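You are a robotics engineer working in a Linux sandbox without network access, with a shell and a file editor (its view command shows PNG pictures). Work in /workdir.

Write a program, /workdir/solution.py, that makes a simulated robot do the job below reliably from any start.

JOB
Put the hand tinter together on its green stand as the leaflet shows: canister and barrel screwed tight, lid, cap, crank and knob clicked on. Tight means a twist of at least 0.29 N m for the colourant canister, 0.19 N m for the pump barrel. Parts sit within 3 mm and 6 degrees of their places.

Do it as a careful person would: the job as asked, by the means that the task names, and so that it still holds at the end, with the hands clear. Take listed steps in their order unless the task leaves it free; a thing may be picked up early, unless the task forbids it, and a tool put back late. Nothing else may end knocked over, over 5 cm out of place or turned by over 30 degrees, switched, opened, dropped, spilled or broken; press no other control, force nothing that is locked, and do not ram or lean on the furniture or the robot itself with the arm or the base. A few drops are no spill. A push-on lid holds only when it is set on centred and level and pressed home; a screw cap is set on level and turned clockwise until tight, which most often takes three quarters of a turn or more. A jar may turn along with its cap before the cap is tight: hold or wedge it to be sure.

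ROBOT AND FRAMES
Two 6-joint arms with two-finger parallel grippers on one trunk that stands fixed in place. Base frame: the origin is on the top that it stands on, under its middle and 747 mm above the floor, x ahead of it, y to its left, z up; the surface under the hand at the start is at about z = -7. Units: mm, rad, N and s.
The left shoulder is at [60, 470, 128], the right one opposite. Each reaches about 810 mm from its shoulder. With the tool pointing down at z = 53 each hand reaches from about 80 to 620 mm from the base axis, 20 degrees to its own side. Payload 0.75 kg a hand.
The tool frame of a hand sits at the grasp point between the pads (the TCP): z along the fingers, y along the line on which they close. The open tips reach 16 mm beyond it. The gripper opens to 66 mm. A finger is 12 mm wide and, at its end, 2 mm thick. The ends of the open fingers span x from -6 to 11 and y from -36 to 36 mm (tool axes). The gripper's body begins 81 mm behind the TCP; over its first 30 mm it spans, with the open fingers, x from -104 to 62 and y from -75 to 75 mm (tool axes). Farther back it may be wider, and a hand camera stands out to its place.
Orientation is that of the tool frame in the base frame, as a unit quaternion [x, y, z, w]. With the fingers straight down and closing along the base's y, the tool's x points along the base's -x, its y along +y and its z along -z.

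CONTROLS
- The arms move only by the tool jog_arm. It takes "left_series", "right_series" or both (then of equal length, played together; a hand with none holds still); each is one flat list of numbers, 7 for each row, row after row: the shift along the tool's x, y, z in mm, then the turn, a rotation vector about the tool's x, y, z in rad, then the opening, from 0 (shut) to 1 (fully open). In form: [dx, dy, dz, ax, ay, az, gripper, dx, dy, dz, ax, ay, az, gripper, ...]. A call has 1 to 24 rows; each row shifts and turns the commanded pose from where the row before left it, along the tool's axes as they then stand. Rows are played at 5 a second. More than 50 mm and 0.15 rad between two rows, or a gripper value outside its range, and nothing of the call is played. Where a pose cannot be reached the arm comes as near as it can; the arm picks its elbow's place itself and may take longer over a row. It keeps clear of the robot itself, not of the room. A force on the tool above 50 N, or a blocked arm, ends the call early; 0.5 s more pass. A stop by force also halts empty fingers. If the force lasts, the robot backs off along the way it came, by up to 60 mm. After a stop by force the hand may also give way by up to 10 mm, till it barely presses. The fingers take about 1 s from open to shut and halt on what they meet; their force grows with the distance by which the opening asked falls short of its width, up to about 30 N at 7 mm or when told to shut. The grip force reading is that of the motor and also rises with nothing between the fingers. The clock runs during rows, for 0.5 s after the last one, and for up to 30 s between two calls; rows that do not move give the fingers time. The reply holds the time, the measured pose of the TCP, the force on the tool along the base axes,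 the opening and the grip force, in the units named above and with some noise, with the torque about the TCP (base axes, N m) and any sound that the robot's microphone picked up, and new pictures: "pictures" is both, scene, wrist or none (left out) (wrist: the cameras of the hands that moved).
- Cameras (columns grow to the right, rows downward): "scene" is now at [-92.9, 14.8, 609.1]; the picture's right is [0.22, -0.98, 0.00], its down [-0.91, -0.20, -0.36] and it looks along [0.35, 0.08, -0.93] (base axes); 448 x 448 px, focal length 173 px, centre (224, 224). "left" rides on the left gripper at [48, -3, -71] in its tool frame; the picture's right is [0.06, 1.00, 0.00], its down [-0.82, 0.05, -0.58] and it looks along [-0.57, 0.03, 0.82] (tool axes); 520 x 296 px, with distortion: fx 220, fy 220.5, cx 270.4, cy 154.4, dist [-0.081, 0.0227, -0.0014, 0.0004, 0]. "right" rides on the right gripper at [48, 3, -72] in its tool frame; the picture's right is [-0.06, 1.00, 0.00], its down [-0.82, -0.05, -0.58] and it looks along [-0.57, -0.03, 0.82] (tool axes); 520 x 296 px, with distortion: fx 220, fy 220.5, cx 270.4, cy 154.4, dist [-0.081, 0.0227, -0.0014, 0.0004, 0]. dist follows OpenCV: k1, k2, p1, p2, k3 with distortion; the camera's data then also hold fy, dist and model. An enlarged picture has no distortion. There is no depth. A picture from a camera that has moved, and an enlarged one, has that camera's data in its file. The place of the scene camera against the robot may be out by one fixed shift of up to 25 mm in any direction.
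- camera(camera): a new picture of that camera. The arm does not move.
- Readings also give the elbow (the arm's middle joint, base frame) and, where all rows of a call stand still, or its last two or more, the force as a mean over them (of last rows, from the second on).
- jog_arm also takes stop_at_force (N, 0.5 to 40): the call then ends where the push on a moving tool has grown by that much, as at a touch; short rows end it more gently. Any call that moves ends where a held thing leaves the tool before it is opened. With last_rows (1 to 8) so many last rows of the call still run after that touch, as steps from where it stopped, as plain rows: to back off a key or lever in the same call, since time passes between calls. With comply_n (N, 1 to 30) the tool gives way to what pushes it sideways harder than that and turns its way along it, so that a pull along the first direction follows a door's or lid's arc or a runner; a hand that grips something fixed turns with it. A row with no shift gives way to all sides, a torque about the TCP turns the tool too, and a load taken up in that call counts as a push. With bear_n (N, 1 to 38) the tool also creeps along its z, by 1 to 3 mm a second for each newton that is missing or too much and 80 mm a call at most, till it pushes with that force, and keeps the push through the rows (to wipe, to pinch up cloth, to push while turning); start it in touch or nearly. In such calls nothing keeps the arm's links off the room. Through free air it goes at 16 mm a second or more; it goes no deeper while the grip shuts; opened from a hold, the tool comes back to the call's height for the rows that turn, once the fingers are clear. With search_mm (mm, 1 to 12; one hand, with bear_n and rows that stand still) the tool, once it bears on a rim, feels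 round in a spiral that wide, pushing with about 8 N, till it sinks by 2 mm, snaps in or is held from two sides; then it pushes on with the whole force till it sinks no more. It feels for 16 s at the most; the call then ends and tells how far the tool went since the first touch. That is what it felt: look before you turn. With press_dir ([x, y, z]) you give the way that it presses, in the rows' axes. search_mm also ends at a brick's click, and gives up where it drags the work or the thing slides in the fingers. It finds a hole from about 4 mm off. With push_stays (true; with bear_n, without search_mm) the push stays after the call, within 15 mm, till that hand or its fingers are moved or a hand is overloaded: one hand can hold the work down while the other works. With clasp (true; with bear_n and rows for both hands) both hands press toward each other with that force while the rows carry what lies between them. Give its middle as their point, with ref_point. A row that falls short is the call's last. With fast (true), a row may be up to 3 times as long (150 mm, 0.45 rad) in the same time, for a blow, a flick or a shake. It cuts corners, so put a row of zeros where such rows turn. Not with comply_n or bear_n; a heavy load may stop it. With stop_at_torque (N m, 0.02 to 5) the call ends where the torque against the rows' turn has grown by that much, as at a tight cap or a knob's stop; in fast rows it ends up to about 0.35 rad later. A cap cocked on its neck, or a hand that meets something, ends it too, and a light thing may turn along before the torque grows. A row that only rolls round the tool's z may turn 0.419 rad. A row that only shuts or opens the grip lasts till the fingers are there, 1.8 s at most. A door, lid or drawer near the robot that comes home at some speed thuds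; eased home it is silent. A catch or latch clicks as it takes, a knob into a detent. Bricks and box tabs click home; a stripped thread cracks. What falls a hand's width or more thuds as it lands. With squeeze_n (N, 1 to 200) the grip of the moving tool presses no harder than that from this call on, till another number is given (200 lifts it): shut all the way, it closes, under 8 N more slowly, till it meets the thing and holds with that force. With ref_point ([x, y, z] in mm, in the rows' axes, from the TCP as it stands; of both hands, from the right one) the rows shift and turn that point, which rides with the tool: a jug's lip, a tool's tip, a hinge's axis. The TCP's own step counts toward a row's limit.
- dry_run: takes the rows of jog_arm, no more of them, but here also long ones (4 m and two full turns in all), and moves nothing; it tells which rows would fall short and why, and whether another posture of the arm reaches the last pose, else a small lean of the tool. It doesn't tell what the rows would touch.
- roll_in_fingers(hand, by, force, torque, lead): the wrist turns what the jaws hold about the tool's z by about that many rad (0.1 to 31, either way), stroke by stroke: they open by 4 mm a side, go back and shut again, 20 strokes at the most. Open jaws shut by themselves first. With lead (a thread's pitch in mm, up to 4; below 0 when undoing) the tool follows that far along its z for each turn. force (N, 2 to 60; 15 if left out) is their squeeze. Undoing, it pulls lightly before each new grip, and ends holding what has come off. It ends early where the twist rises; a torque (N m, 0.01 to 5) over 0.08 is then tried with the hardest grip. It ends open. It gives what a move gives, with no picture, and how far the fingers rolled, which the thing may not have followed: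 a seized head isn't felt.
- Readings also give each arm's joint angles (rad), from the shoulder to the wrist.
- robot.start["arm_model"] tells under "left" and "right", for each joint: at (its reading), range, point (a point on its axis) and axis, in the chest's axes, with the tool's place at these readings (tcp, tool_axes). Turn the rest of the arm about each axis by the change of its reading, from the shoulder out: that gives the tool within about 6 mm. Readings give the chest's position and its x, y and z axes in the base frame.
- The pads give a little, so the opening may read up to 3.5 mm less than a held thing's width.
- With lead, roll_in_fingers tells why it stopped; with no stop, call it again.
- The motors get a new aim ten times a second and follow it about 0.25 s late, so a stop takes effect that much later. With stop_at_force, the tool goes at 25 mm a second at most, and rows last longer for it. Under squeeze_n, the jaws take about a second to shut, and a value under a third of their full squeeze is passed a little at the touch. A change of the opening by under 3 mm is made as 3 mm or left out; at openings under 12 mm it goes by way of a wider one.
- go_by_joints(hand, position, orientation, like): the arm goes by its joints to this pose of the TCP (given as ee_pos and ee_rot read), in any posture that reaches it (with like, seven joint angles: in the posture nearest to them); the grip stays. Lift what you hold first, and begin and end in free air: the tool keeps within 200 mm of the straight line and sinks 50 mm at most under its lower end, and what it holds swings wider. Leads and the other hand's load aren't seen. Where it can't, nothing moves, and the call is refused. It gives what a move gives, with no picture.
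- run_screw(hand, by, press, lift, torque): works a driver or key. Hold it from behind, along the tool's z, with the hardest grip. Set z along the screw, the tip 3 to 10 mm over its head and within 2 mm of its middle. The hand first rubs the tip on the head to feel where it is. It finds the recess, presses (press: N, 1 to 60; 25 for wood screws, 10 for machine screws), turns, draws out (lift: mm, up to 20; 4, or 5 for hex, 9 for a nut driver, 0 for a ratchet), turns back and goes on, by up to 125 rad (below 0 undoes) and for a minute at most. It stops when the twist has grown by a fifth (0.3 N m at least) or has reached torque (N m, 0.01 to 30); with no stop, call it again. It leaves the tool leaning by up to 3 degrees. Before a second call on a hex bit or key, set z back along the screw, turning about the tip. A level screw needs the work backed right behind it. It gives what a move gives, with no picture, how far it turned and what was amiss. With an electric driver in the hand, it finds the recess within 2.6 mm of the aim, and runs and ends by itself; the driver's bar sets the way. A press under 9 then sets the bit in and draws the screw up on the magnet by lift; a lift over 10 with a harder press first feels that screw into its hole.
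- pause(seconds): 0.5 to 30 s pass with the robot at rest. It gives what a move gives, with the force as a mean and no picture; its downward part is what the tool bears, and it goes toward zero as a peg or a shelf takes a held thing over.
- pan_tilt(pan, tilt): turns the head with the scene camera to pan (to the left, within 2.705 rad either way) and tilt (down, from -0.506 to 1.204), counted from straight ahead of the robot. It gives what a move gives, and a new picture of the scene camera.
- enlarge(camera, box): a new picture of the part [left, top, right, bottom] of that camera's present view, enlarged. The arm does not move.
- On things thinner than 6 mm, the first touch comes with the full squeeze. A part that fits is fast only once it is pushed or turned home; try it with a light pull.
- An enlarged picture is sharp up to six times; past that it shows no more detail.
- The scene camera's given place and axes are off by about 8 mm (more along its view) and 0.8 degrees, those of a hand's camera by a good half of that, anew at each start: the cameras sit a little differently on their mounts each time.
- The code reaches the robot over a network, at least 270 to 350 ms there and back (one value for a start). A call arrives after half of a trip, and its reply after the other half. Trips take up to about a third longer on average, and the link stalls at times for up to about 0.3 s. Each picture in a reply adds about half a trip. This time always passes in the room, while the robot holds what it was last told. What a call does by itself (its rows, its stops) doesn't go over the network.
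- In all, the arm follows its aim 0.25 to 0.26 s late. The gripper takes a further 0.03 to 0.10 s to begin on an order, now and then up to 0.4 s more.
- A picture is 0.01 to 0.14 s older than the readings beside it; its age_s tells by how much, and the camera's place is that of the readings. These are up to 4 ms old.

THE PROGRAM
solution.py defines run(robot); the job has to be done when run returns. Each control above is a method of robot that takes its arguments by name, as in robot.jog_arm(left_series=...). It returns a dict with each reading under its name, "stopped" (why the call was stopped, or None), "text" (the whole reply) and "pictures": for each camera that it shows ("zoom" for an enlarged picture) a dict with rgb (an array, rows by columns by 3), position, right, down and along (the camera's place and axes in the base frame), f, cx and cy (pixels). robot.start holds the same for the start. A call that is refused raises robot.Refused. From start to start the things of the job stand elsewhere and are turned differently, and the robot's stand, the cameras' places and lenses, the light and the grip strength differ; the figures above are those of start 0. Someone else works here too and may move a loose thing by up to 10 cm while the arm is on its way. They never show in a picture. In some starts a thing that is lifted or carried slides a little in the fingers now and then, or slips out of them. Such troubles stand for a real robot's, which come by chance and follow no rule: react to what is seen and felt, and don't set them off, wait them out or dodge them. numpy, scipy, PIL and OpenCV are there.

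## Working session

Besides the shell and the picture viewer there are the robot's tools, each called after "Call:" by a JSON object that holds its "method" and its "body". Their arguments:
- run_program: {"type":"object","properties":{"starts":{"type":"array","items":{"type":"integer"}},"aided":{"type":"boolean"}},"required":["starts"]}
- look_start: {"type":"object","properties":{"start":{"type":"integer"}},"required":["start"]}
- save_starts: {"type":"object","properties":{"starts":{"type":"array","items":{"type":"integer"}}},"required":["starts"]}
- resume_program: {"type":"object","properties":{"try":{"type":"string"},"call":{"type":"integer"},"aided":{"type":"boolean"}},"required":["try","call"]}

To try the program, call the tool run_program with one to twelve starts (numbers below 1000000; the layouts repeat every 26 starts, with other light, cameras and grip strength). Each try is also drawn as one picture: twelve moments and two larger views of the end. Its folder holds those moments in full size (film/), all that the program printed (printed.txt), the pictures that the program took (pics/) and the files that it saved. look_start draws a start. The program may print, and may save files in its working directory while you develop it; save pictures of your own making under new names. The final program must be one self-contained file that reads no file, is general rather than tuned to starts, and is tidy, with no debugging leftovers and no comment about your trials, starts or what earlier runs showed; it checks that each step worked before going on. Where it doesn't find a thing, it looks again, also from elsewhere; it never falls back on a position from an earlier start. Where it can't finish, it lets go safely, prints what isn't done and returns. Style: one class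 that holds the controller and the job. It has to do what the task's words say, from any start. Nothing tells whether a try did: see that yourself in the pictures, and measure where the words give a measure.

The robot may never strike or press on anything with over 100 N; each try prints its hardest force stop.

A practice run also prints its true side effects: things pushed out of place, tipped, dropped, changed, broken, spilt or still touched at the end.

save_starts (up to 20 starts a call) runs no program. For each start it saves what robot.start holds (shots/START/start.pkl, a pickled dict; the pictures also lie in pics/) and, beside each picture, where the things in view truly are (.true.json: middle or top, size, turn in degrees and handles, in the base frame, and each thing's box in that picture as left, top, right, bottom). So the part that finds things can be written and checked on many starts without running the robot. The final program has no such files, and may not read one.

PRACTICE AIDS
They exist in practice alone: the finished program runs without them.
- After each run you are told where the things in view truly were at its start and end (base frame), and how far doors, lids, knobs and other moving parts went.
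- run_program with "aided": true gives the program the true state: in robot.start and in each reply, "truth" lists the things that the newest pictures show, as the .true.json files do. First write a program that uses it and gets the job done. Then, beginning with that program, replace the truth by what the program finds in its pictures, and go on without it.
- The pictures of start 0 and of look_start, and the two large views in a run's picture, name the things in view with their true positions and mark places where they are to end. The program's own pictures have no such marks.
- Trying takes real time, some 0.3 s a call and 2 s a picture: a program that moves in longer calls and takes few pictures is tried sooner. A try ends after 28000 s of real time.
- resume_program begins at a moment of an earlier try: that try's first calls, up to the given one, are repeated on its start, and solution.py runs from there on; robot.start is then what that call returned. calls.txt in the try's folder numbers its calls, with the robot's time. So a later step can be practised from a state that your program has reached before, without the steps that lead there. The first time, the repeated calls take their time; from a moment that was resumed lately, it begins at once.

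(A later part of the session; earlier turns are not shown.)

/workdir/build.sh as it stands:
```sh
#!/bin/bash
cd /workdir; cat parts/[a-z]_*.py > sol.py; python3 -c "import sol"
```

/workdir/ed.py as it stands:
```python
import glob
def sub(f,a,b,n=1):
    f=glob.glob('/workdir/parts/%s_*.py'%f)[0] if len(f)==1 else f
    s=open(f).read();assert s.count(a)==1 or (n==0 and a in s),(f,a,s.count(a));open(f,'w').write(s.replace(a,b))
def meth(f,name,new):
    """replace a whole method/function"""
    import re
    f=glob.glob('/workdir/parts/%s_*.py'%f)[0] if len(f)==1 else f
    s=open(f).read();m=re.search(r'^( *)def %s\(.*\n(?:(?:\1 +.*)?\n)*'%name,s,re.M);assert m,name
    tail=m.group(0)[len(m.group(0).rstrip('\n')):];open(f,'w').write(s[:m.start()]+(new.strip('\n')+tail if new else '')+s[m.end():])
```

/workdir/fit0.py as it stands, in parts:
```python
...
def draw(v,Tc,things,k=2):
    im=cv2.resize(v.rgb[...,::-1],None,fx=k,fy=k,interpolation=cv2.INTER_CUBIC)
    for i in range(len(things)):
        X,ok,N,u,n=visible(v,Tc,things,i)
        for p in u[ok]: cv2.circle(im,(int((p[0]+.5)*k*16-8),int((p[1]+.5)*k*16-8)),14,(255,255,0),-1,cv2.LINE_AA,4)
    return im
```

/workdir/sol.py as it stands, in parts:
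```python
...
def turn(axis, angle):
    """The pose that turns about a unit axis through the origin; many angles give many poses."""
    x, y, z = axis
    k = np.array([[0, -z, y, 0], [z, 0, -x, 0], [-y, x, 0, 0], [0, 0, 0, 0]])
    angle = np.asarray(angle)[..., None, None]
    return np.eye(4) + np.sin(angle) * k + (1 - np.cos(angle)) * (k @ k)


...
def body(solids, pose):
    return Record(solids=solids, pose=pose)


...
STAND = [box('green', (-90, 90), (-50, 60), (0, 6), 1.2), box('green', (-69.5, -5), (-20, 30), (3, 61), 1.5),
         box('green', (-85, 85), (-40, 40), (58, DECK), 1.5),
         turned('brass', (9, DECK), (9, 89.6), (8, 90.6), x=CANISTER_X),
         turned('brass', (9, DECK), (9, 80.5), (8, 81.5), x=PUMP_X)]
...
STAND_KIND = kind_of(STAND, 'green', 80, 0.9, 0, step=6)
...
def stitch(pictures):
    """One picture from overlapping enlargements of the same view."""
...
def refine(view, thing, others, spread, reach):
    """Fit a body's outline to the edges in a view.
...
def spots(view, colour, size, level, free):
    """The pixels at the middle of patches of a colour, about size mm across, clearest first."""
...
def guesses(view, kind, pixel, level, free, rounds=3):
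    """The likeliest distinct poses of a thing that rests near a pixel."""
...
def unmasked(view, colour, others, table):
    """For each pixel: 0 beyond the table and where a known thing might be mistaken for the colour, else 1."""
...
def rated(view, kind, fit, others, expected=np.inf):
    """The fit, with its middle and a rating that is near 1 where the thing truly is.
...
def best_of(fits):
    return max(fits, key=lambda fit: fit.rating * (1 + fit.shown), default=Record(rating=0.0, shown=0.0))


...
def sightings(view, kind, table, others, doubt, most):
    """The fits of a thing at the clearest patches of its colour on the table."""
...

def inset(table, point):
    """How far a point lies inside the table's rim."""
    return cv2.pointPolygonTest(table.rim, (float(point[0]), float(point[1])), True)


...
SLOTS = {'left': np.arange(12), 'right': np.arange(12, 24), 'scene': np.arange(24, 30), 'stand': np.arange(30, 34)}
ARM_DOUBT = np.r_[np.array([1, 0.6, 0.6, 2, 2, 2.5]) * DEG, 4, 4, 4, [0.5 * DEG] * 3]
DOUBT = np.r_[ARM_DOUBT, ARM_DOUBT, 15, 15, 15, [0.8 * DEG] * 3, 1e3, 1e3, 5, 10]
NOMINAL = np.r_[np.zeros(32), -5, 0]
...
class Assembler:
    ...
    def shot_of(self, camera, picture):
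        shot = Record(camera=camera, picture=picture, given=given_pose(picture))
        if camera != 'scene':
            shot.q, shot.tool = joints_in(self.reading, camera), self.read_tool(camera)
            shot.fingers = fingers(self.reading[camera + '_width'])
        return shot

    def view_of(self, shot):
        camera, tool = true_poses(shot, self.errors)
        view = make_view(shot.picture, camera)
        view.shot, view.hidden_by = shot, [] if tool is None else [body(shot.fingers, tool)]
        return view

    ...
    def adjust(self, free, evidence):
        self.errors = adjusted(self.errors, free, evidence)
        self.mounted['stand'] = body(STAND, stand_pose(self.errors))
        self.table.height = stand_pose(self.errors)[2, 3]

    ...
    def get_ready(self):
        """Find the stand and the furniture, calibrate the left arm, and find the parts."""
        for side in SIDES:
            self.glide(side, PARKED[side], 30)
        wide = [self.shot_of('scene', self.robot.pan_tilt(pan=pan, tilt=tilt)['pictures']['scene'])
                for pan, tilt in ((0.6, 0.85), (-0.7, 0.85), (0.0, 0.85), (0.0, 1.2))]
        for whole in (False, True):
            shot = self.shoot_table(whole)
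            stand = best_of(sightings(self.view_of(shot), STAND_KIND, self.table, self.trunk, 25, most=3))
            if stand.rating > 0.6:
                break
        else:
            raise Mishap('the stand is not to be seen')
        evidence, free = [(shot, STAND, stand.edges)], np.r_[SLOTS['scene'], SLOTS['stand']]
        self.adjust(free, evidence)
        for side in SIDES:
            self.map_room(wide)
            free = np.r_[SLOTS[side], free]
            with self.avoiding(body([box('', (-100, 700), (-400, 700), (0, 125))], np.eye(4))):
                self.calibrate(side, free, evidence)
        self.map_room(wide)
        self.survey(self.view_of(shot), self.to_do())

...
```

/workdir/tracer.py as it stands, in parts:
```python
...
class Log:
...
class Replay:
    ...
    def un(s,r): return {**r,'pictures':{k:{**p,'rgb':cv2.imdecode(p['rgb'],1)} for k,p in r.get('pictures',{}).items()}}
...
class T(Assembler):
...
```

```bash
cd /workdir && cat tracer.py; cat smoke.py; cat t19.py; grep -E "^[a-zA-Z]" runs/051_start*/trace.txt | grep -v start81
```

```text
import sys,pickle,time,os,traceback,glob
sys.path.insert(0,'/workdir')
import sol
from sol import *
from vis import draw,NAMES
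np.set_printoptions(precision=1,suppress=True,linewidth=220)
class Log:
    def __init__(s,robot):
        s.r=robot;s.log=[('start',{},s.pack(robot.start))];s.Refused=robot.Refused;s.start=robot.start;s.truth={}
    def pack(s,r): return {**r,'pictures':{k:{**p,'rgb':cv2.imencode('.png',p['rgb'],[cv2.IMWRITE_PNG_COMPRESSION,1])[1]} for k,p in r.get('pictures',{}).items()}}
    def __getattr__(s,n):
        def f(**k):
            try: r=getattr(s.r,n)(**k)
            except s.Refused as e: s.log.append((n,k,{'refused':str(e)}));raise
            s.log.append((n,k,s.pack(r)))
            for t in r.get('truth',[]): s.truth[t['name']]=t
            heard=[l for l in r['text'].split('\n') if l.startswith('heard') or ('short' in l and (n!='dry_run' or 'body' in l)) or 'first touch' in l]
            if r['stopped'] or heard:
                h='right' if 'right_series' in k else 'left'
                print('      #%d'%(len(s.log)-1),(r['stopped'] or '').split('): ')[-1].split(';')[0][:60],*[x[:150] for x in heard],'F',r.get(h+'_wrist_force'),'Tz',r.get(h+'_wrist_torque',[0])[-1],'w',r.get(h+'_width'),{a:b for a,b in k.items() if a in('bear_n',)} or '')
            return r
        return f
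class End(BaseException): pass
class Replay:
    class Refused(Exception): pass
    def __init__(s,run,upto=10**9):
        s.L=pickle.load(open(glob.glob(f'/workdir/runs/{run}/log.pkl')[0],'rb'));s.i=0;s.start=s.un(s.L[0][2]);s.upto=upto
    def un(s,r): return {**r,'pictures':{k:{**p,'rgb':cv2.imdecode(p['rgb'],1)} for k,p in r.get('pictures',{}).items()}}
    def __getattr__(s,n):
        def f(**k):
            s.i+=1
            if s.i>=min(len(s.L),s.upto) or s.L[s.i][0]!=n: raise End((s.i,n))
            if 'refused' in s.L[s.i][2]: raise s.Refused(s.L[s.i][2]['refused'])
            return s.un(s.L[s.i][2])
        return f
def six(T): e=untwist(T);return '%s %s'%(e[:3],e[3:]/DEG)
def slim(o):
    if isinstance(o,Record) and hasattr(o,'edges'): return Record(**{k:v for k,v in vars(o).items() if k!='edges'})
    if isinstance(o,dict): return {k:slim(v) for k,v in o.items()}
    if isinstance(o,list) and o and hasattr(o[0],'pose'): return [slim(v) for v in o]
    return o
KNOWN={**{id(v):k for k,v in SHAPES.items()},id(STAND):'STAND',id(RACK):'RACK',id(LEAFLET):'LEAFLET',id(POLE):'POLE',id(ARM_FOOT):'ARM_FOOT'}
class Pk(pickle.Pickler):
    def persistent_id(s,o): return KNOWN.get(id(o))
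class Un(pickle.Unpickler):
    def persistent_load(s,k): return SHAPES.get(k) or getattr(sol,k)
import io
def dumps(o): b=io.BytesIO();Pk(b).dump(o);return b.getvalue()
def loads(b): return Un(io.BytesIO(b)).load()
class T(Assembler):
    out='.';tight=False
    def __init__(s,r): super().__init__(r);s.states=[]
    def n(s): return len(s.robot.log)-1
    def keep(s,what,*a): s.states.append((s.n(),what,a,dumps({k:slim(v) for k,v in vars(s).items() if k not in('robot','states','reading','troubles')})))
    def say(s,*a): print('%4d t%.0f'%(s.n(),s.reading['time']),*a,flush=True)
    def pic(s,tag,view,things):
        im=draw(view,things,1,others=False);cv2.putText(im,'%d %s'%(s.n(),tag),(3,14),0,.5,(0,0,255));cv2.imwrite('%s/v%04d_%s.jpg'%(s.out,s.n(),tag),im)
    def calibrate(s,side,*a):
        super().calibrate(side,*a);e=s.errors[SLOTS[side]];s.say('cal',side,len(a[1]),e[:6]/DEG,e[6:9],'stand',s.errors[30:33],round(s.errors[33]/DEG,1))
    def survey(s,view,names):
        if not names: return
        s.keep('survey',list(names));super().survey(view,names);s.say('survey',view.shot.camera,{n:round(float(s.loose[n].rating),2) if n in s.loose else None for n in names})
        s.pic('survey',view,list(s.loose.values())+s.rack)
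    def look_over(s,side,name,r):
        s.keep('look_over',side,name,r);old=s.loose[name].place;super().look_over(side,name,r);f=s.loose.get(name)
        s.say('  look',name,*(['r%.2f'%f.rating,'moved',f.place-old,'tilt %.0f'%np.degrees(np.arccos(min(1,f.pose[2,2]))),'sunk %.1f'%s.sunk(name,f.pose)] if f else ['LOST']));s.pic('look',s.v,list(s.loose.values()))
    def look_at(s,*a): T.v=super().look_at(*a);return T.v
    def plan(s,step,fav=None):
        s.keep('plan',step.name);t=time.time();p=super().plan(step,fav)
        if not p: s.say('  plan NONE')
        elif not p.direct or p.score<-15 or time.time()-t>2: s.say('  plan',p.side,'direct' if p.direct else 'via %s z%.1f'%(p.goal[:2,3],p.goal[2,2]),'%.1f %.1fs'%(p.score,time.time()-t))
        return p
    def take(s,p):
        try: super().take(p)
        finally: s.say('  take',p.side,'score %.1f slant %.0f site %.0f'%(p.score,np.degrees(np.arccos(-p.grasp[2,2].clip(-1,1))),apply(p.grasp,[3.5,0,12])[2]),'w',s.reading[p.side+'_width'],p.tool[:3,3])
    def check_load(s,side,view):
        s.keep('check_load',side);l=s.hands[side].load;old=l.pose;f=None
        try: f=super().check_load(side,view)
        finally:
            c=apply(inv(old),[3.5,0,11]);s.say('  load',f and 'r%.2f sh%.2f'%(f.rating,f.shown),apply(l.pose,c)-[3.5,0,11],untwist(l.pose@inv(old))[3:]/DEG);s.pic('load',view,[body(l.solids,s.tool(side)@l.pose)])
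    def check_base(s,step,view,others):
        f=super().check_base(step,view,others);s.say('  base s%.2f sh%.2f'%(f.support,f.shown),s.bias)
    def lower(s,side,pose,e,rocks=0):
        n=s.n();r=super().lower(side,pose,e,rocks);p=inv(s.on_stand(0,0))@s.tool(side)@s.hands[side].load.pose;s.say('  lower',s.n()-n,p[:3,3],'ok' if r<e or e<-999 else 'HIGH','F',s.reading[side+'_wrist_force']);return r
    def drive(s,step,c):
        n=s.n();r=super().drive(step,c);s.say('  drive %.1f'%(r-s.on_stand(0,0)[2,3]),' '.join('%d:%.0f/%.0f'%(k['bear_n'],x['left_ee_pos'][2],x['left_wrist_force'][2]) for _,k,x in s.robot.log[n+1:] if 'bear_n' in k));return r
    def take_aim(s,side,p,t,free):
        n=s.n();m=lambda:(t-apply(s.tool(side),p));a=m();super().take_aim(side,p,t,free);s.say('  settle',s.n()-n,a,m())
    def inspect(s,step,h):
        s.keep('inspect',step.name,h);F=[];b=sol.best_of
        def spy(x): F.append(b(x));return F[-1]
        sol.best_of=spy
        try: r=super().inspect(step,h)
        finally: sol.best_of=b
        f=s.loose.get(step.name,F[0]);t=s.robot.truth.get(NAMES[step.name])
        s.say('  inspect',bool(r),'r%.2f s%.2f sh%.2f'%(f.rating,getattr(f,'support',-1),getattr(f,'shown',-1)),six(inv(s.on_stand(step.x,h[0]))@f.pose),t and 'T %s yaw%.0f tilt%d foot%.0f'%(apply(inv(s.on_stand(step.x,0)),t['centre'])[:2].round(),(t['yaw']-s.errors[33]/DEG+180)%360-180,t['tilt'],t['foot_top_z'][0]-s.table.height) or '');s.pic('inspect',s.v,[f]);return r
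    troubles=(Mishap,)
    def fit_part(s,step):
        s.say('STEP',step.name,'%.0fs'%(time.time()-T.t0));s.keep('step',step.name)
        try: return super().fit_part(step)
        except (Mishap,s.robot.Refused): raise
        except Exception: print('BUG',traceback.format_exc()[-700:]);raise
    def map_room(s,shots): super().map_room(shots);s.say('room',[(f.place[:2].round().tolist(),round(float(f.rating),2)) for f in s.furniture if hasattr(f,'place')])
    def search(s,name): s.say('search',name);s.keep('search',name);return super().search(name)
    def route(s,side,end):
        t=time.time()
        try: return super().route(side,end)
        except Mishap: s.keep('route',side,end);raise
        finally:
            if time.time()-t>1.5: s.say('  slow route %.1f'%(time.time()-t))
    def screw(s,step):
        s.keep('screw',step.name);T.rolls=[]
        try: return super().screw(step)
        finally: s.say('  screw sum %.1f'%sum(r[0] for r in T.rolls),'n%d'%len(T.rolls),' '.join('%.1f/%.2f'%r for r in T.rolls[-4:]))
    def roll(s,a,*b,**k):
        q=s.joints('left')[5];r=super().roll(a,*b,**k)
        if a>0 and s.hands['left'].opening==0: T.rolls.append((s.joints('left')[5]-q,s.reading['left_wrist_torque'][2]))
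        return r
def state(run,n,what=None):
    S=pickle.load(open(glob.glob(f'/workdir/runs/{run}/states.pkl')[0],'rb'));x=[x for x in S if x[0]==n and what in(None,x[1])][0];return loads(x[3]),x[2]
def go(robot,resume=None,attempts=6):
    sol.ATTEMPTS=attempts
    L=Log(robot);T.t0=time.time();out=sys.stdout;sys.stdout=open('trace.txt','w')
    if resume:
        rd=robot.start if 'left_ee_pos' in robot.start else L.pause(seconds=.5)
        def off(rc):
            r=[r for _,_,r in Replay(rc[0]).L[:rc[1]+1] if 'left_ee_pos' in r][-1];return norm(np.subtract(r['left_ee_pos'],rd['left_ee_pos']))+abs(r['time']-rd['time'])/10
        resume=min(resume,key=off);print('RESUME',resume,round(off(resume),1))
        a=T.__new__(T);st,args=state(*resume,'step');vars(a).update(st,robot=L,reading=rd,states=[])
        T.get_ready=lambda s:None;sol.STEPS[:]=[x for x in STEPS if x.name not in a.mounted]
    else: a=T(L)
    try: a.run();a.say('END',a.to_do(),'%.0fs'%(time.time()-T.t0),'cpu %.0f'%time.process_time(),'mem %d'%(__import__('resource').getrusage(0).ru_maxrss/1000))
    except Exception: traceback.print_exc(file=sys.stdout);print('CRASH',file=out)
    finally: sys.stdout.close();sys.stdout=out;print('todo',len(a.to_do()));pickle.dump(L.log,open('log.pkl','wb'));pickle.dump(a.states,open('states.pkl','wb'))
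def at(run,n,what):
    """assembler as it stood at call n, replaying the log from there"""
    R=Replay(run);L=Log(R);L.log=R.L[:n+1];R.i=n;a=T.__new__(T);st,args=state(run,n,what);T.t0=time.time();T.out='/tmp/o';os.makedirs(T.out,exist_ok=True)
    vars(a).update(st,robot=L,reading=[r for _,_,r in L.log if 'left_ee_pos' in r][-1],states=[]);return a,args
def lastview(a,n=None):
    _,k,r=a.robot.r.L[n or a.n()];return a.view_of(a.shot_of(k['camera'],a.robot.r.un(r)['pictures']['zoom']))
# replay a logged run step by step through the present code; reports only crashes
from tracer import *
import io,contextlib
run=sys.argv[1]
S=pickle.load(open(f'runs/{run}/states.pkl','rb'))
def attempt(tag,f,a):
    b=io.StringIO();n=a.n()
    try:
        with contextlib.redirect_stdout(b): f()
        r='done'
    except End: r='diverged'
    except Mishap as e: r='mishap %s'%e
    print(tag,n,'->',a.n(),r,end=' | ',flush=True)
if len(sys.argv)<3:
    a=T(Log(Replay(run)));T.t0=0;T.out='/tmp/o';os.makedirs(T.out,exist_ok=True);attempt('ready',a.get_ready,a)
for n,what,args,_ in S:
    if what=='step':
        a,_=at(run,n,'step');attempt(args[0],lambda:a.fit_part([s for s in STEPS if s.name==args[0]][0]),a)
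# hue of the coloured things in every run's survey picture; heaps
from tracer import *
seen=set()
for d in sorted(glob.glob('runs/'+sys.argv[1]),reverse=True):
    run=d[5:]
    if not os.path.exists(d+'/states.pkl') or run[4:] in seen: continue
    seen.add(run[4:])
    S=pickle.load(open(d+'/states.pkl','rb'));x=[x for x in S if x[1]=='step']
    if not x or x[0][0]<30: continue
    a,_=at(run,x[0][0],'step');L=a.robot.r.L
    tiles=[a.robot.r.un(r)['pictures']['zoom'] for n,k,r in L[:14] if n=='enlarge' and k['camera']=='scene'][:6]
    v=a.view_of(a.shot_of('scene',stitch(tiles)));c=colour_features(v);out=[]
    for name,b in {'stand':a.mounted['stand'],**a.loose,**{'heap':f for f in a.furniture if f.solids[0].colour=='teal' and f.solids[0].middle[1]<-150}}.items():
        if name not in('stand','cap','lid','collar','valve','heap'): continue
        m=cv2.erode(paint(v,[b],lambda s:1),np.ones((5,5)))>0
        if name=='heap': m&=(c.hue>120)&(c.hue<260)
        if m.any(): out.append('%s %.0f/%.2f'%(name[:3],(np.median((np.float32(c.hue[m])+60)%360)-60),np.median(c.saturation[m])))
    print(run[9:],*out,'tab %.2f %.2f %.0f'%(c.table.warmth,c.table.tint,c.table.value),[f.solids[0].middle[:2].round().tolist() for f in a.furniture if f.solids[0].colour=='teal'],flush=True)
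runs/051_start80/trace.txt:crank: it slipped out of the fingers
runs/051_start82/trace.txt:cap: the grip missed
runs/051_start83/trace.txt:barrel: it slipped out of the fingers
runs/051_start84/trace.txt:crank: it slipped out of the fingers
runs/051_start84/trace.txt:valve: it slipped out of the fingers
runs/051_start85/trace.txt:seal: it slipped out of the fingers
runs/051_start88/trace.txt:valve: the fingers met something
runs/051_start88/trace.txt:plunger: it has moved too far between the fingers
```

```bash
cd /workdir && cat > t20.py <<'E'
# stand heading: fit vs its flipped rival in the head picture
from tracer import *
seen=set()
for d in sorted(glob.glob('runs/'+sys.argv[1]),reverse=True):
    run=d[5:]
    if not os.path.exists(d+'/log.pkl') or run[4:] in seen: continue
    R=Replay(run);L=R.L
    tiles=[R.un(r)['pictures']['zoom'] for n,k,r in L[:14] if n=='enlarge' and k['camera']=='scene'][:6]
    if len(tiles)<6: continue
    seen.add(run[4:])
    a=T(Log(R));v=a.view_of(a.shot_of('scene',stitch(tiles)))
    free=unmasked(v,'green',a.trunk,a.table);px=spots(v,'green',80,a.table.height,free)
    g=guesses(v,STAND_KIND,px[0],a.table.height,free)
    hd=lambda p:round(np.degrees(np.arctan2(p[1,0],p[0,0])))
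    f=best_of(sightings(v,STAND_KIND,a.table,a.trunk,25,most=3))
    out=[]
    for pose in (f.pose,f.pose@turn(Z,np.pi)):
        r=best_of(rated(v,STAND_KIND,refine(v,body(STAND,pose),a.trunk,[15,15,25,.01,.01,.1],reach),a.trunk) for reach in (4,8))
        out.append('%d r%.2f s%.2f a%.2f z%.0f'%(hd(r.pose),r.rating,r.support,r.all_round,r.pose[2,3]))
    print(run,[hd(p) for p in g],hd(f.pose),'%.2f'%f.rating,*out,sep=' | ',flush=True)
E
./py t20.py '0[45][0-9]_start*'
```

```text
051_start89 | [-96, 84, 54] | -96 | 0.92 | -96 r0.93 s0.87 a0.81 z2 | 84 r0.60 s0.57 a0.51 z1
051_start88 | [-90, 90, -120] | -90 | 0.99 | -90 r0.99 s0.91 a0.87 z15 | 90 r0.67 s0.62 a0.59 z15
051_start87 | [-96, 84, -66] | -93 | 0.95 | -93 r0.97 s0.90 a0.86 z3 | 87 r0.67 s0.62 a0.59 z2
051_start86 | [-96, 84, -66] | -95 | 1.00 | -95 r1.00 s0.92 a0.88 z-23 | 85 r0.64 s0.59 a0.57 z-24
051_start85 | [-84, 96, -114] | -84 | 0.94 | -84 r0.96 s0.90 a0.83 z-2 | 96 r0.62 s0.58 a0.53 z-3
051_start84 | [144, 108, -36] | -104 | 0.96 | -104 r0.97 s0.89 a0.85 z1 | 76 r0.61 s0.58 a0.52 z0
051_start83 | [-78, 102, -48] | -76 | 0.95 | -76 r0.97 s0.90 a0.84 z33 | 104 r0.63 s0.59 a0.53 z33
051_start82 | [-78, 102, -48] | -76 | 0.98 | -76 r0.98 s0.92 a0.86 z1 | 104 r0.66 s0.62 a0.56 z1
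051_start81 | [-90, 90, 60] | 87 | 0.65 | 87 r0.66 s0.65 a0.53 z-4 | -93 r0.50 s0.46 a0.44 z3
051_start80 | [-84, 96, 66] | -85 | 0.98 | -85 r0.99 s0.92 a0.87 z20 | 95 r0.63 s0.59 a0.54 z20
051_start79 | [-90, 90, 60] | -92 | 0.97 | -92 r0.97 s0.90 a0.85 z13 | 88 r0.61 s0.58 a0.53 z13
051_start104 | [-96, 84, -66] | -95 | 0.98 | -94 r1.00 s0.92 a0.88 z14 | 86 r0.62 s0.58 a0.53 z14
050_start90 | [-96, 84, -66] | -93 | 0.95 | -93 r0.96 s0.90 a0.83 z5 | 87 r0.66 s0.61 a0.59 z5
050_start78 | [-90, 90, -120] | -93 | 0.88 | -93 r0.93 s0.87 a0.80 z-8 | 87 r0.59 s0.57 a0.50 z-9
050_start64 | [-96, 84, -66] | -93 | 0.95 | -93 r0.98 s0.91 a0.85 z-3 | 87 r0.63 s0.59 a0.55 z-3
050_start63 | [-96, 84, 54] | -96 | 0.97 | -96 r0.98 s0.91 a0.86 z4 | 84 r0.62 s0.59 a0.53 z4
050_start62 | [-90, 90, -60] | -91 | 0.93 | -91 r0.96 s0.90 a0.84 z12 | 89 r0.60 s0.58 a0.51 z11
050_start61 | [-90, 90, -60] | -92 | 0.95 | -92 r0.97 s0.89 a0.85 z1 | 88 r0.64 s0.60 a0.55 z1
050_start60 | [156, -24, 126] | -94 | 0.98 | -94 r0.99 s0.91 a0.87 z-9 | 86 r0.63 s0.59 a0.55 z-10
050_start59 | [-84, 96, 66] | -85 | 0.95 | -85 r0.98 s0.90 a0.86 z-14 | 95 r0.61 s0.58 a0.52 z-15
050_start58 | [-30, 150, 0] | -104 | 0.87 | -104 r0.90 s0.84 a0.78 z4 | 76 r0.58 s0.55 a0.48 z4
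050_start57 | [-78, 102, -48] | -76 | 0.96 | -76 r0.98 s0.91 a0.85 z13 | 104 r0.63 s0.60 a0.53 z13
050_start55 | [-90, 90, -120] | -93 | 0.97 | -93 r0.97 s0.90 a0.85 z4 | 87 r0.69 s0.64 a0.61 z4
050_start32 | [144, -36, 102] | -105 | 0.92 | -105 r0.93 s0.86 a0.82 z17 | 75 r0.60 s0.57 a0.50 z17
049_start6 | [-108, 78, -78] | -105 | 0.94 | -105 r0.94 s0.86 a0.83 z-5 | 75 r0.60 s0.57 a0.51 z-5
049_start56 | [168, -6, 138] | -77 | 0.99 | -77 r0.99 s0.92 a0.87 z24 | 103 r0.69 s0.64 a0.60 z24
049_start54 | [-84, 96, 66] | -86 | 0.99 | -86 r0.99 s0.91 a0.87 z5 | 94 r0.64 s0.61 a0.54 z5
049_start53 | [-90, 90, 60] | -92 | 0.98 | -92 r0.98 s0.91 a0.86 z8 | 88 r0.66 s0.61 a0.59 z8
049_start52 | [-96, 84, -126] | -95 | 0.99 | -95 r0.99 s0.92 a0.87 z-12 | 85 r0.64 s0.61 a0.55 z-12
049_start38 | [-90, 84, -120] | -93 | 0.97 | -93 r0.98 s0.91 a0.85 z-6 | 87 r0.67 s0.61 a0.59 z-7
049_start36 | [-90, 90, -60] | -90 | 0.98 | -90 r0.98 s0.91 a0.85 z7 | 90 r0.62 s0.59 a0.53 z7
049_start35 | [156, -24, 12] | -92 | 0.98 | -92 r0.98 s0.91 a0.86 z12 | 88 r0.66 s0.62 a0.57 z12
049_start33 | [-84, 96, -114] | -85 | 0.93 | -85 r0.96 s0.89 a0.84 z-10 | 95 r0.61 s0.58 a0.53 z-10
049_start31 | [-78, 102, -108] | -77 | 1.02 | -77 r1.03 s0.94 a0.90 z-12 | 103 r0.66 s0.61 a0.58 z-12
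049_start29 | [-96, 90, 60] | -93 | 0.96 | -93 r0.98 s0.91 a0.86 z13 | 87 r0.65 s0.60 a0.56 z13
049_start12 | [156, -18, -48] | -93 | 0.99 | -93 r1.00 s0.92 a0.88 z6 | 87 r0.64 s0.60 a0.55 z6
047_start9 | [-90, 90, 60] | -92 | 0.98 | -92 r0.98 s0.91 a0.86 z-12 | 88 r0.69 s0.64 a0.60 z-12
047_start7 | [-84, 96, -48] | -84 | 0.98 | -84 r0.99 s0.91 a0.86 z8 | 96 r0.62 s0.59 a0.53 z8
047_start3 | [-96, 90, 60] | -93 | 0.96 | -93 r0.97 s0.90 a0.85 z3 | 87 r0.63 s0.60 a0.54 z2
044_start5 | [168, 0, 138] | -76 | 1.00 | -76 r1.01 s0.93 a0.89 z3 | 104 r0.69 s0.64 a0.60 z3
044_start37 | [-96, 84, -126] | -97 | 0.95 | -96 r0.97 s0.90 a0.84 z13 | 84 r0.65 s0.60 a0.57 z13
044_start34 | [-96, 84, -66] | -95 | 0.99 | -95 r0.99 s0.91 a0.87 z21 | 85 r0.66 s0.61 a0.58 z20
044_start30 | [-78, 102, -48] | -77 | 1.00 | -77 r1.01 s0.93 a0.88 z4 | 103 r0.69 s0.64 a0.60 z3
044_start28 | [156, -24, -102] | -86 | 1.00 | -86 r1.00 s0.92 a0.88 z12 | 94 r0.67 s0.61 a0.59 z12
044_start27 | [-90, 90, 60] | -92 | 0.99 | -92 r0.99 s0.92 a0.87 z-8 | 88 r0.64 s0.59 a0.56 z-8
044_start26 | [-96, 84, -66] | -94 | 0.98 | -94 r1.00 s0.92 a0.88 z5 | 86 r0.62 s0.58 a0.53 z4Traceback (most recent call last):
  File "/workdir/t20.py", line 11, in <module>
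    a=T(Log(R));v=a.view_of(a.shot_of('scene',stitch(tiles)))
  File "/workdir/tracer.py", line 52, in __init__
    def __init__(s,r): super().__init__(r);s.states=[]
                       ~~~~~~~~~~~~~~~~^^^
  File "/workdir/sol.py", line 899, in __init__
    mount=inv(forward(side, q)) @ given_pose(robot.start['pictures'][side]),
                                             ~~~~~~~~~~~~~~~~~~~~~~~^^^^^^
KeyError: 'left'
```

```bash
cd /workdir && cat > /tmp/x.py <<'E'
from tracer import *
R=Replay('051_start81');L=R.L
tiles=[R.un(r)['pictures']['zoom'] for n,k,r in L[:14] if n=='enlarge' and k['camera']=='scene'][:6]
a=T(Log(R));v=a.view_of(a.shot_of('scene',stitch(tiles)))
free=unmasked(v,'green',a.trunk,a.table);px=spots(v,'green',80,a.table.height,free)
g=guesses(v,STAND_KIND,px[0],a.table.height,free)
ims=[]
for p in g[:2]:
    f=refine(v,body(STAND,p),a.trunk,[33,33,25,.01,.01,.15],8)
    print(p[:3,3],f.pose[:3,3],f.support)
    ims+= [draw(v,[body(STAND,p)],1,others=False)[200:450,420:780],draw(v,[f],1,others=False)[200:450,420:780]]
cv2.imwrite('/tmp/m.jpg',cv2.resize(np.vstack([np.hstack(ims[:2]),np.hstack(ims[2:])]),None,fx=2,fy=2))
E
./py /tmp/x.py
```

```text
[249.7 136.4  -5. ] [237.  133.5  19.6] 0.6356691023873141
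[254.5 131.4  -5. ] [253.4 128.8  -4. ] 0.6496506302152644
```

View /tmp/m.jpg

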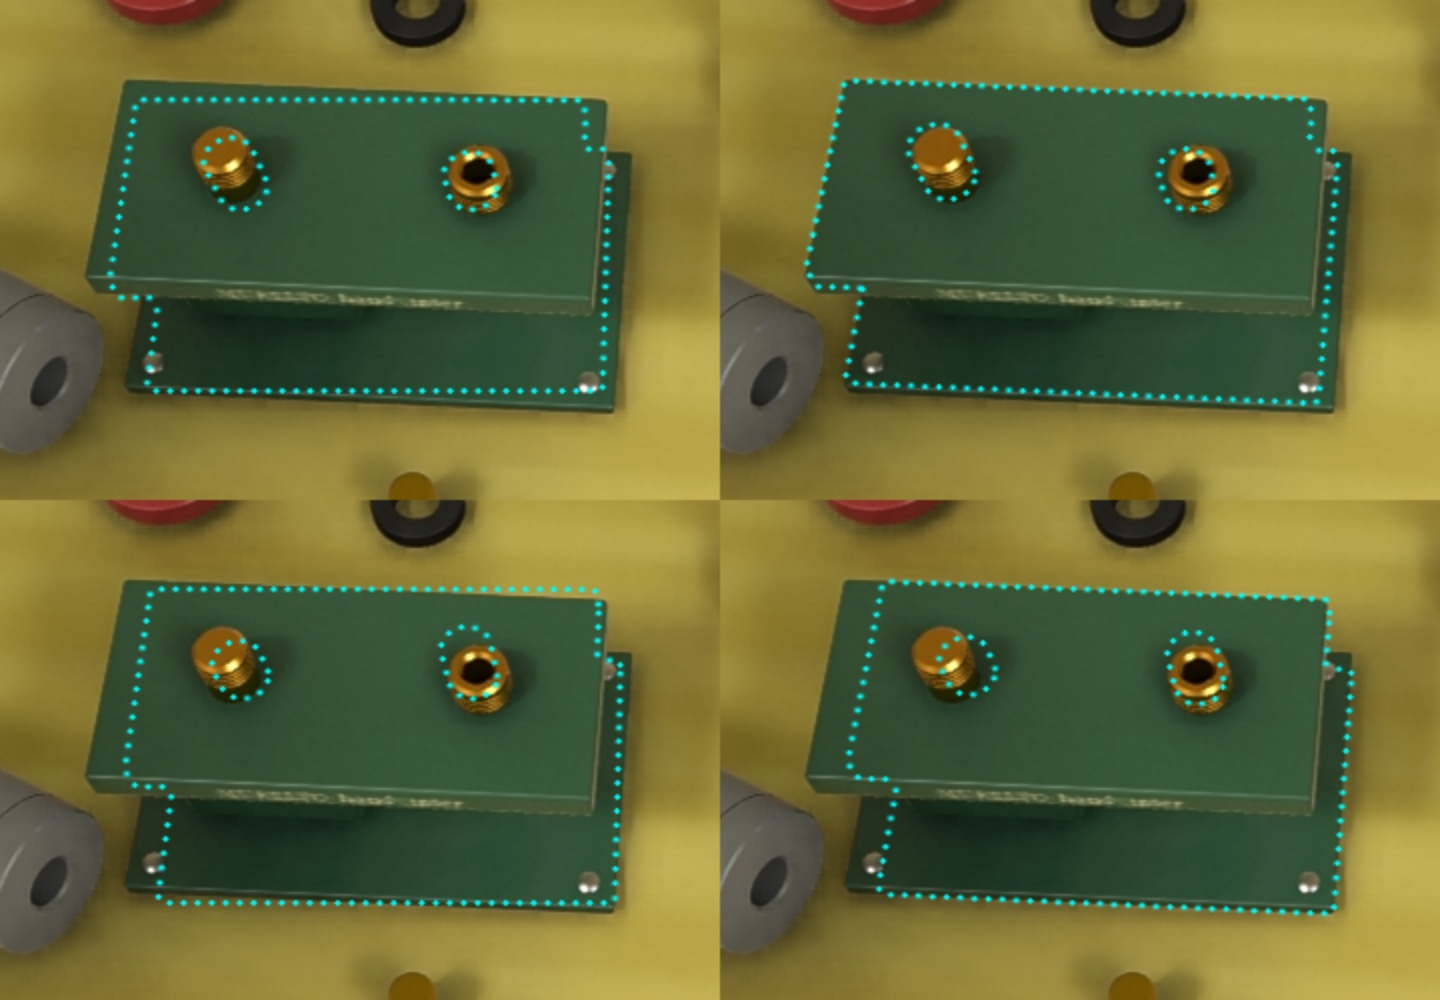

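```bash
cd /workdir && cat > /tmp/e.py <<'E'
from ed import *
sub('g','''            stand = best_of(sightings(self.view_of(shot), STAND_KIND, self.table, self.trunk, 25, most=3))
            if stand.rating > 0.6:''','''            stand = stand_seen(self.view_of(shot), self.trunk)
            if stand.rating > 0.72:''')
sub('d','''def inset(table, point):''','''def stand_seen(view, others):
    """The best fit of the stand in a view whose height over the table is not yet known."""
    return best_of(fit for height in range(-65, 60, 20)
                   for fit in sightings(view, STAND_KIND, Record(height=height, rim=None), others, 20, most=3))


def inset(table, point):''')
sub('f','ARM_DOUBT, 15, 15, 15,','ARM_DOUBT, 15, 15, 22,')
E
./py /tmp/e.py; ./build.sh; cat > t20.py <<'E'
# stand heading in the head picture
from tracer import *
seen=set()
for d in sorted(glob.glob('runs/'+sys.argv[1]),reverse=True):
    run=d[5:]
    if not os.path.exists(d+'/log.pkl') or run[4:] in seen: continue
    R=Replay(run);L=R.L
    tiles=[R.un(r)['pictures']['zoom'] for n,k,r in L[:14] if n=='enlarge' and k['camera']=='scene'][:6]
    if len(tiles)<6 or 'left' not in R.start['pictures']: continue
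    seen.add(run[4:])
    a=T(Log(R));shot=a.shot_of('scene',stitch(tiles));v=a.view_of(shot);t=time.time()
    hd=lambda p:round(np.degrees(np.arctan2(p[1,0],p[0,0])))
    f=stand_seen(v,a.trunk);t=time.time()-t
    a.adjust(np.r_[SLOTS['scene'], SLOTS['stand']],[(shot,STAND,f.edges)])
    fin=[l for l in open(d+'/trace.txt') if 'cal right' in l]
    print(run,hd(f.pose),'%.2f z%.0f %.1fs'%(f.rating,f.pose[2,3],t),a.errors[30:33],fin and fin[0].split('stand')[1].strip(),flush=True)
E
./py t20.py '0[45][0-9]_start*'
```

```text
051_start89 -96 0.93 z2 4.3s [295.6 134.   -4.5] [277.6 140.2  -1.1] -95.6
051_start88 -90 0.99 z15 4.1s [274.1 145.1  -3.9] [279.6 147.4  -9.4] -91.0
051_start87 -93 0.95 z3 8.1s [260.5 155.9  -4.6] [252.2 153.6 -12.3] -92.0
051_start86 -95 1.00 z-23 7.5s [250.8 113.8  -5.9] [255.5 119.3  -8.3] -94.8
051_start85 -84 0.94 z-3 5.9s [261.9 223.6  -4.7] [244.3 220.1  -8.3] -84.0
051_start84 -104 0.96 z1 9.8s [277.  268.6  -4.7] [277.  255.6 -11.3] -104.7
051_start83 -76 0.95 z33 4.3s [195.  141.6  -3.1] [170.4 143.9  -2.5] -75.2
051_start82 -76 0.99 z2 7.3s [173.1 134.2  -4.6] [169.3 137.7  -5.3] -76.6
051_start81 -93 0.99 z37 6.6s [231.4 122.5  -2.8] [256.5 100.3  -4.4] 84.6
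051_start80 -85 0.98 z20 6.1s [193.8 128.4  -3.7] [199.2 130.7  -6.6] -84.9
051_start79 -92 0.97 z13 7.0s [176.6 131.1  -4. ] [187.3 128.9  -6.4] -91.6
051_start104 -95 0.98 z14 9.9s [246.7 223.7  -4.1] [234.8 220.6  -8.6] -93.0
050_start90 -93 0.95 z5 6.2s [279.8 229.2  -4.3] [281.3 221.8  -5.4] -93.1
050_start78 -93 0.88 z-8 9.4s [246.3 209.4  -5. ] [235.6 220.7  -8.2] -93.1
050_start64 -93 0.95 z-3 4.7s [278.1 212.5  -4.6] [281.  222.1  -5.4] -93.2
050_start63 -96 0.97 z5 7.2s [276.5 140.8  -4.4] [277.2 140.6  -1. ] -95.6
050_start62 -91 0.93 z12 5.3s [274.1 166.5  -4.1] [279.6 147.2  -7.8] -91.1
050_start61 -92 0.95 z1 6.0s [263.  148.8  -4.7] [251.8 152.9 -10.8] -91.6
050_start60 -94 0.98 z-9 9.4s [255.  129.1  -5.1] [255.8 119.   -8.9] -94.8
050_start59 -85 0.95 z-14 5.1s [244.1 219.9  -5.3] [243.7 220.2  -9. ] -83.9
050_start58 -104 0.88 z4 9.0s [281.  254.5  -4.5] [277.6 255.2 -11.9] -104.7
050_start57 -76 0.96 z14 6.2s [171.3 137.1  -4.1] [169.5 144.   -3.6] -74.8
050_start55 -93 0.97 z4 6.7s [242.5 107.6  -4.6] [236.6 110.4  -4.9] -92.9
050_start32 -105 0.92 z16 9.7s [269.2 262.9  -4.1] [277.8 255.4 -11.7] -104.6
049_start6 -105 0.94 z-5 9.0s [267.7 256.6  -5. ] [278.4 255.6 -12.8] -104.7
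049_start56 -77 0.99 z25 8.0s [166.1 133.2  -3.5] [168.8 137.   -5.3] -76.6
049_start54 -86 0.99 z5 5.5s [195.  134.7  -4.5] [199.9 130.6  -4.5] -84.9
049_start53 -92 0.98 z8 6.7s [183.4 137.4  -4.3] [187.2 129.   -5. ] -91.6
049_start52 -95 0.99 z-13 8.4s [246.  213.1  -5.5] [235.8 220.7  -8. ] -93.2
049_start38 -93 0.97 z-7 5.4s [278.2 232.7  -4.9] [281.8 222.   -5.6] -93.3
049_start36 -90 0.98 z7 8.1s [280.2 169.4  -4.4] [278.4 147.8  -8.5] -90.9
049_start35 -92 0.98 z11 6.8s [260.3 158.2  -4. ] [250.8 153.2 -10.6] -91.3
049_start33 -85 0.94 z-10 6.8s [241.5 228.2  -5. ] [243.5 220.1  -9.6] -83.8
049_start31 -77 1.02 z-11 8.1s [177.8 144.9  -5.3] [169.8 144.1  -2.1] -75.2
049_start29 -93 0.96 z13 6.1s [249.1 119.2  -3.9] [236.6 110.4  -5.8] -92.8
049_start12 -93 0.99 z5 7.3s [293.9 209.7  -4.6] [283.5 222.1  -6.8] -93.3
047_start9 -92 0.99 z-13 6.4s [258.  145.   -5.4] [252.1 152.8  -9.6] -91.2
047_start7 -84 0.98 z8 7.1s [269.7 226.2  -4.3] [244.4 219.9  -8.6] -83.9
047_start3 -93 0.96 z2 2.4s [230.6 105.3  -4.5] [236.6 110.4  -5.6] -93.0
044_start5 -76 1.00 z3 8.3s [167.6 145.9  -4.5] [168.5 143.7  -4.1] -75.2
044_start37 -97 0.95 z13 7.6s [277.6 149.6  -3.9] [277.9 140.2  -1.7] -95.6
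044_start34 -95 0.99 z20 7.4s [266.9 104.2  -3.6] [255.2 118.9  -8. ] -94.7
044_start30 -77 1.00 z3 5.3s [182.9 127.5  -4.5] [166.7 137.8  -4.7] -76.6
044_start28 -86 1.00 z12 7.0s [196.7 124.8  -4.2] [199.5 130.8  -3.6] -84.7
044_start27 -92 0.99 z-8 5.6s [196.5 136.5  -5.1] [186.2 128.8  -5.5] -91.6
044_start26 -94 0.98 z5 7.9s [237.8 217.3  -4.3] [235.8 221.3  -7.6] -93.2
041_start8 -95 0.97 z-5 7.4s [259.1 126.2  -5. ] [255.3 119.1  -7.9] -94.8
041_start4 -76 0.99 z8 5.7s [164.7 138.   -4.2] [167.2 137.3  -4.3] -76.7
041_start2 -85 0.99 z17 2.4s [199.3 135.3  -3.8] [199.2 131.   -7.1] -84.5
041_start11 -97 1.00 z-3 7.7s [277.8 127.6  -4.9] [277.9 139.7  -0.9] -95.8
041_start10 -90 0.98 z-1 4.2s [282.5 157.   -4.8] [281.3 147.6  -7.6] -91.0
040_start1 -93 0.92 z24 4.5s [197.1 132.7  -3.5] [180.5 126.1  -5.5] -92.2
040_start0 -93 1.00 z-20 9.8s [242.  226.7  -5.7] [237.4 222.2  -8.4] -93.1
```

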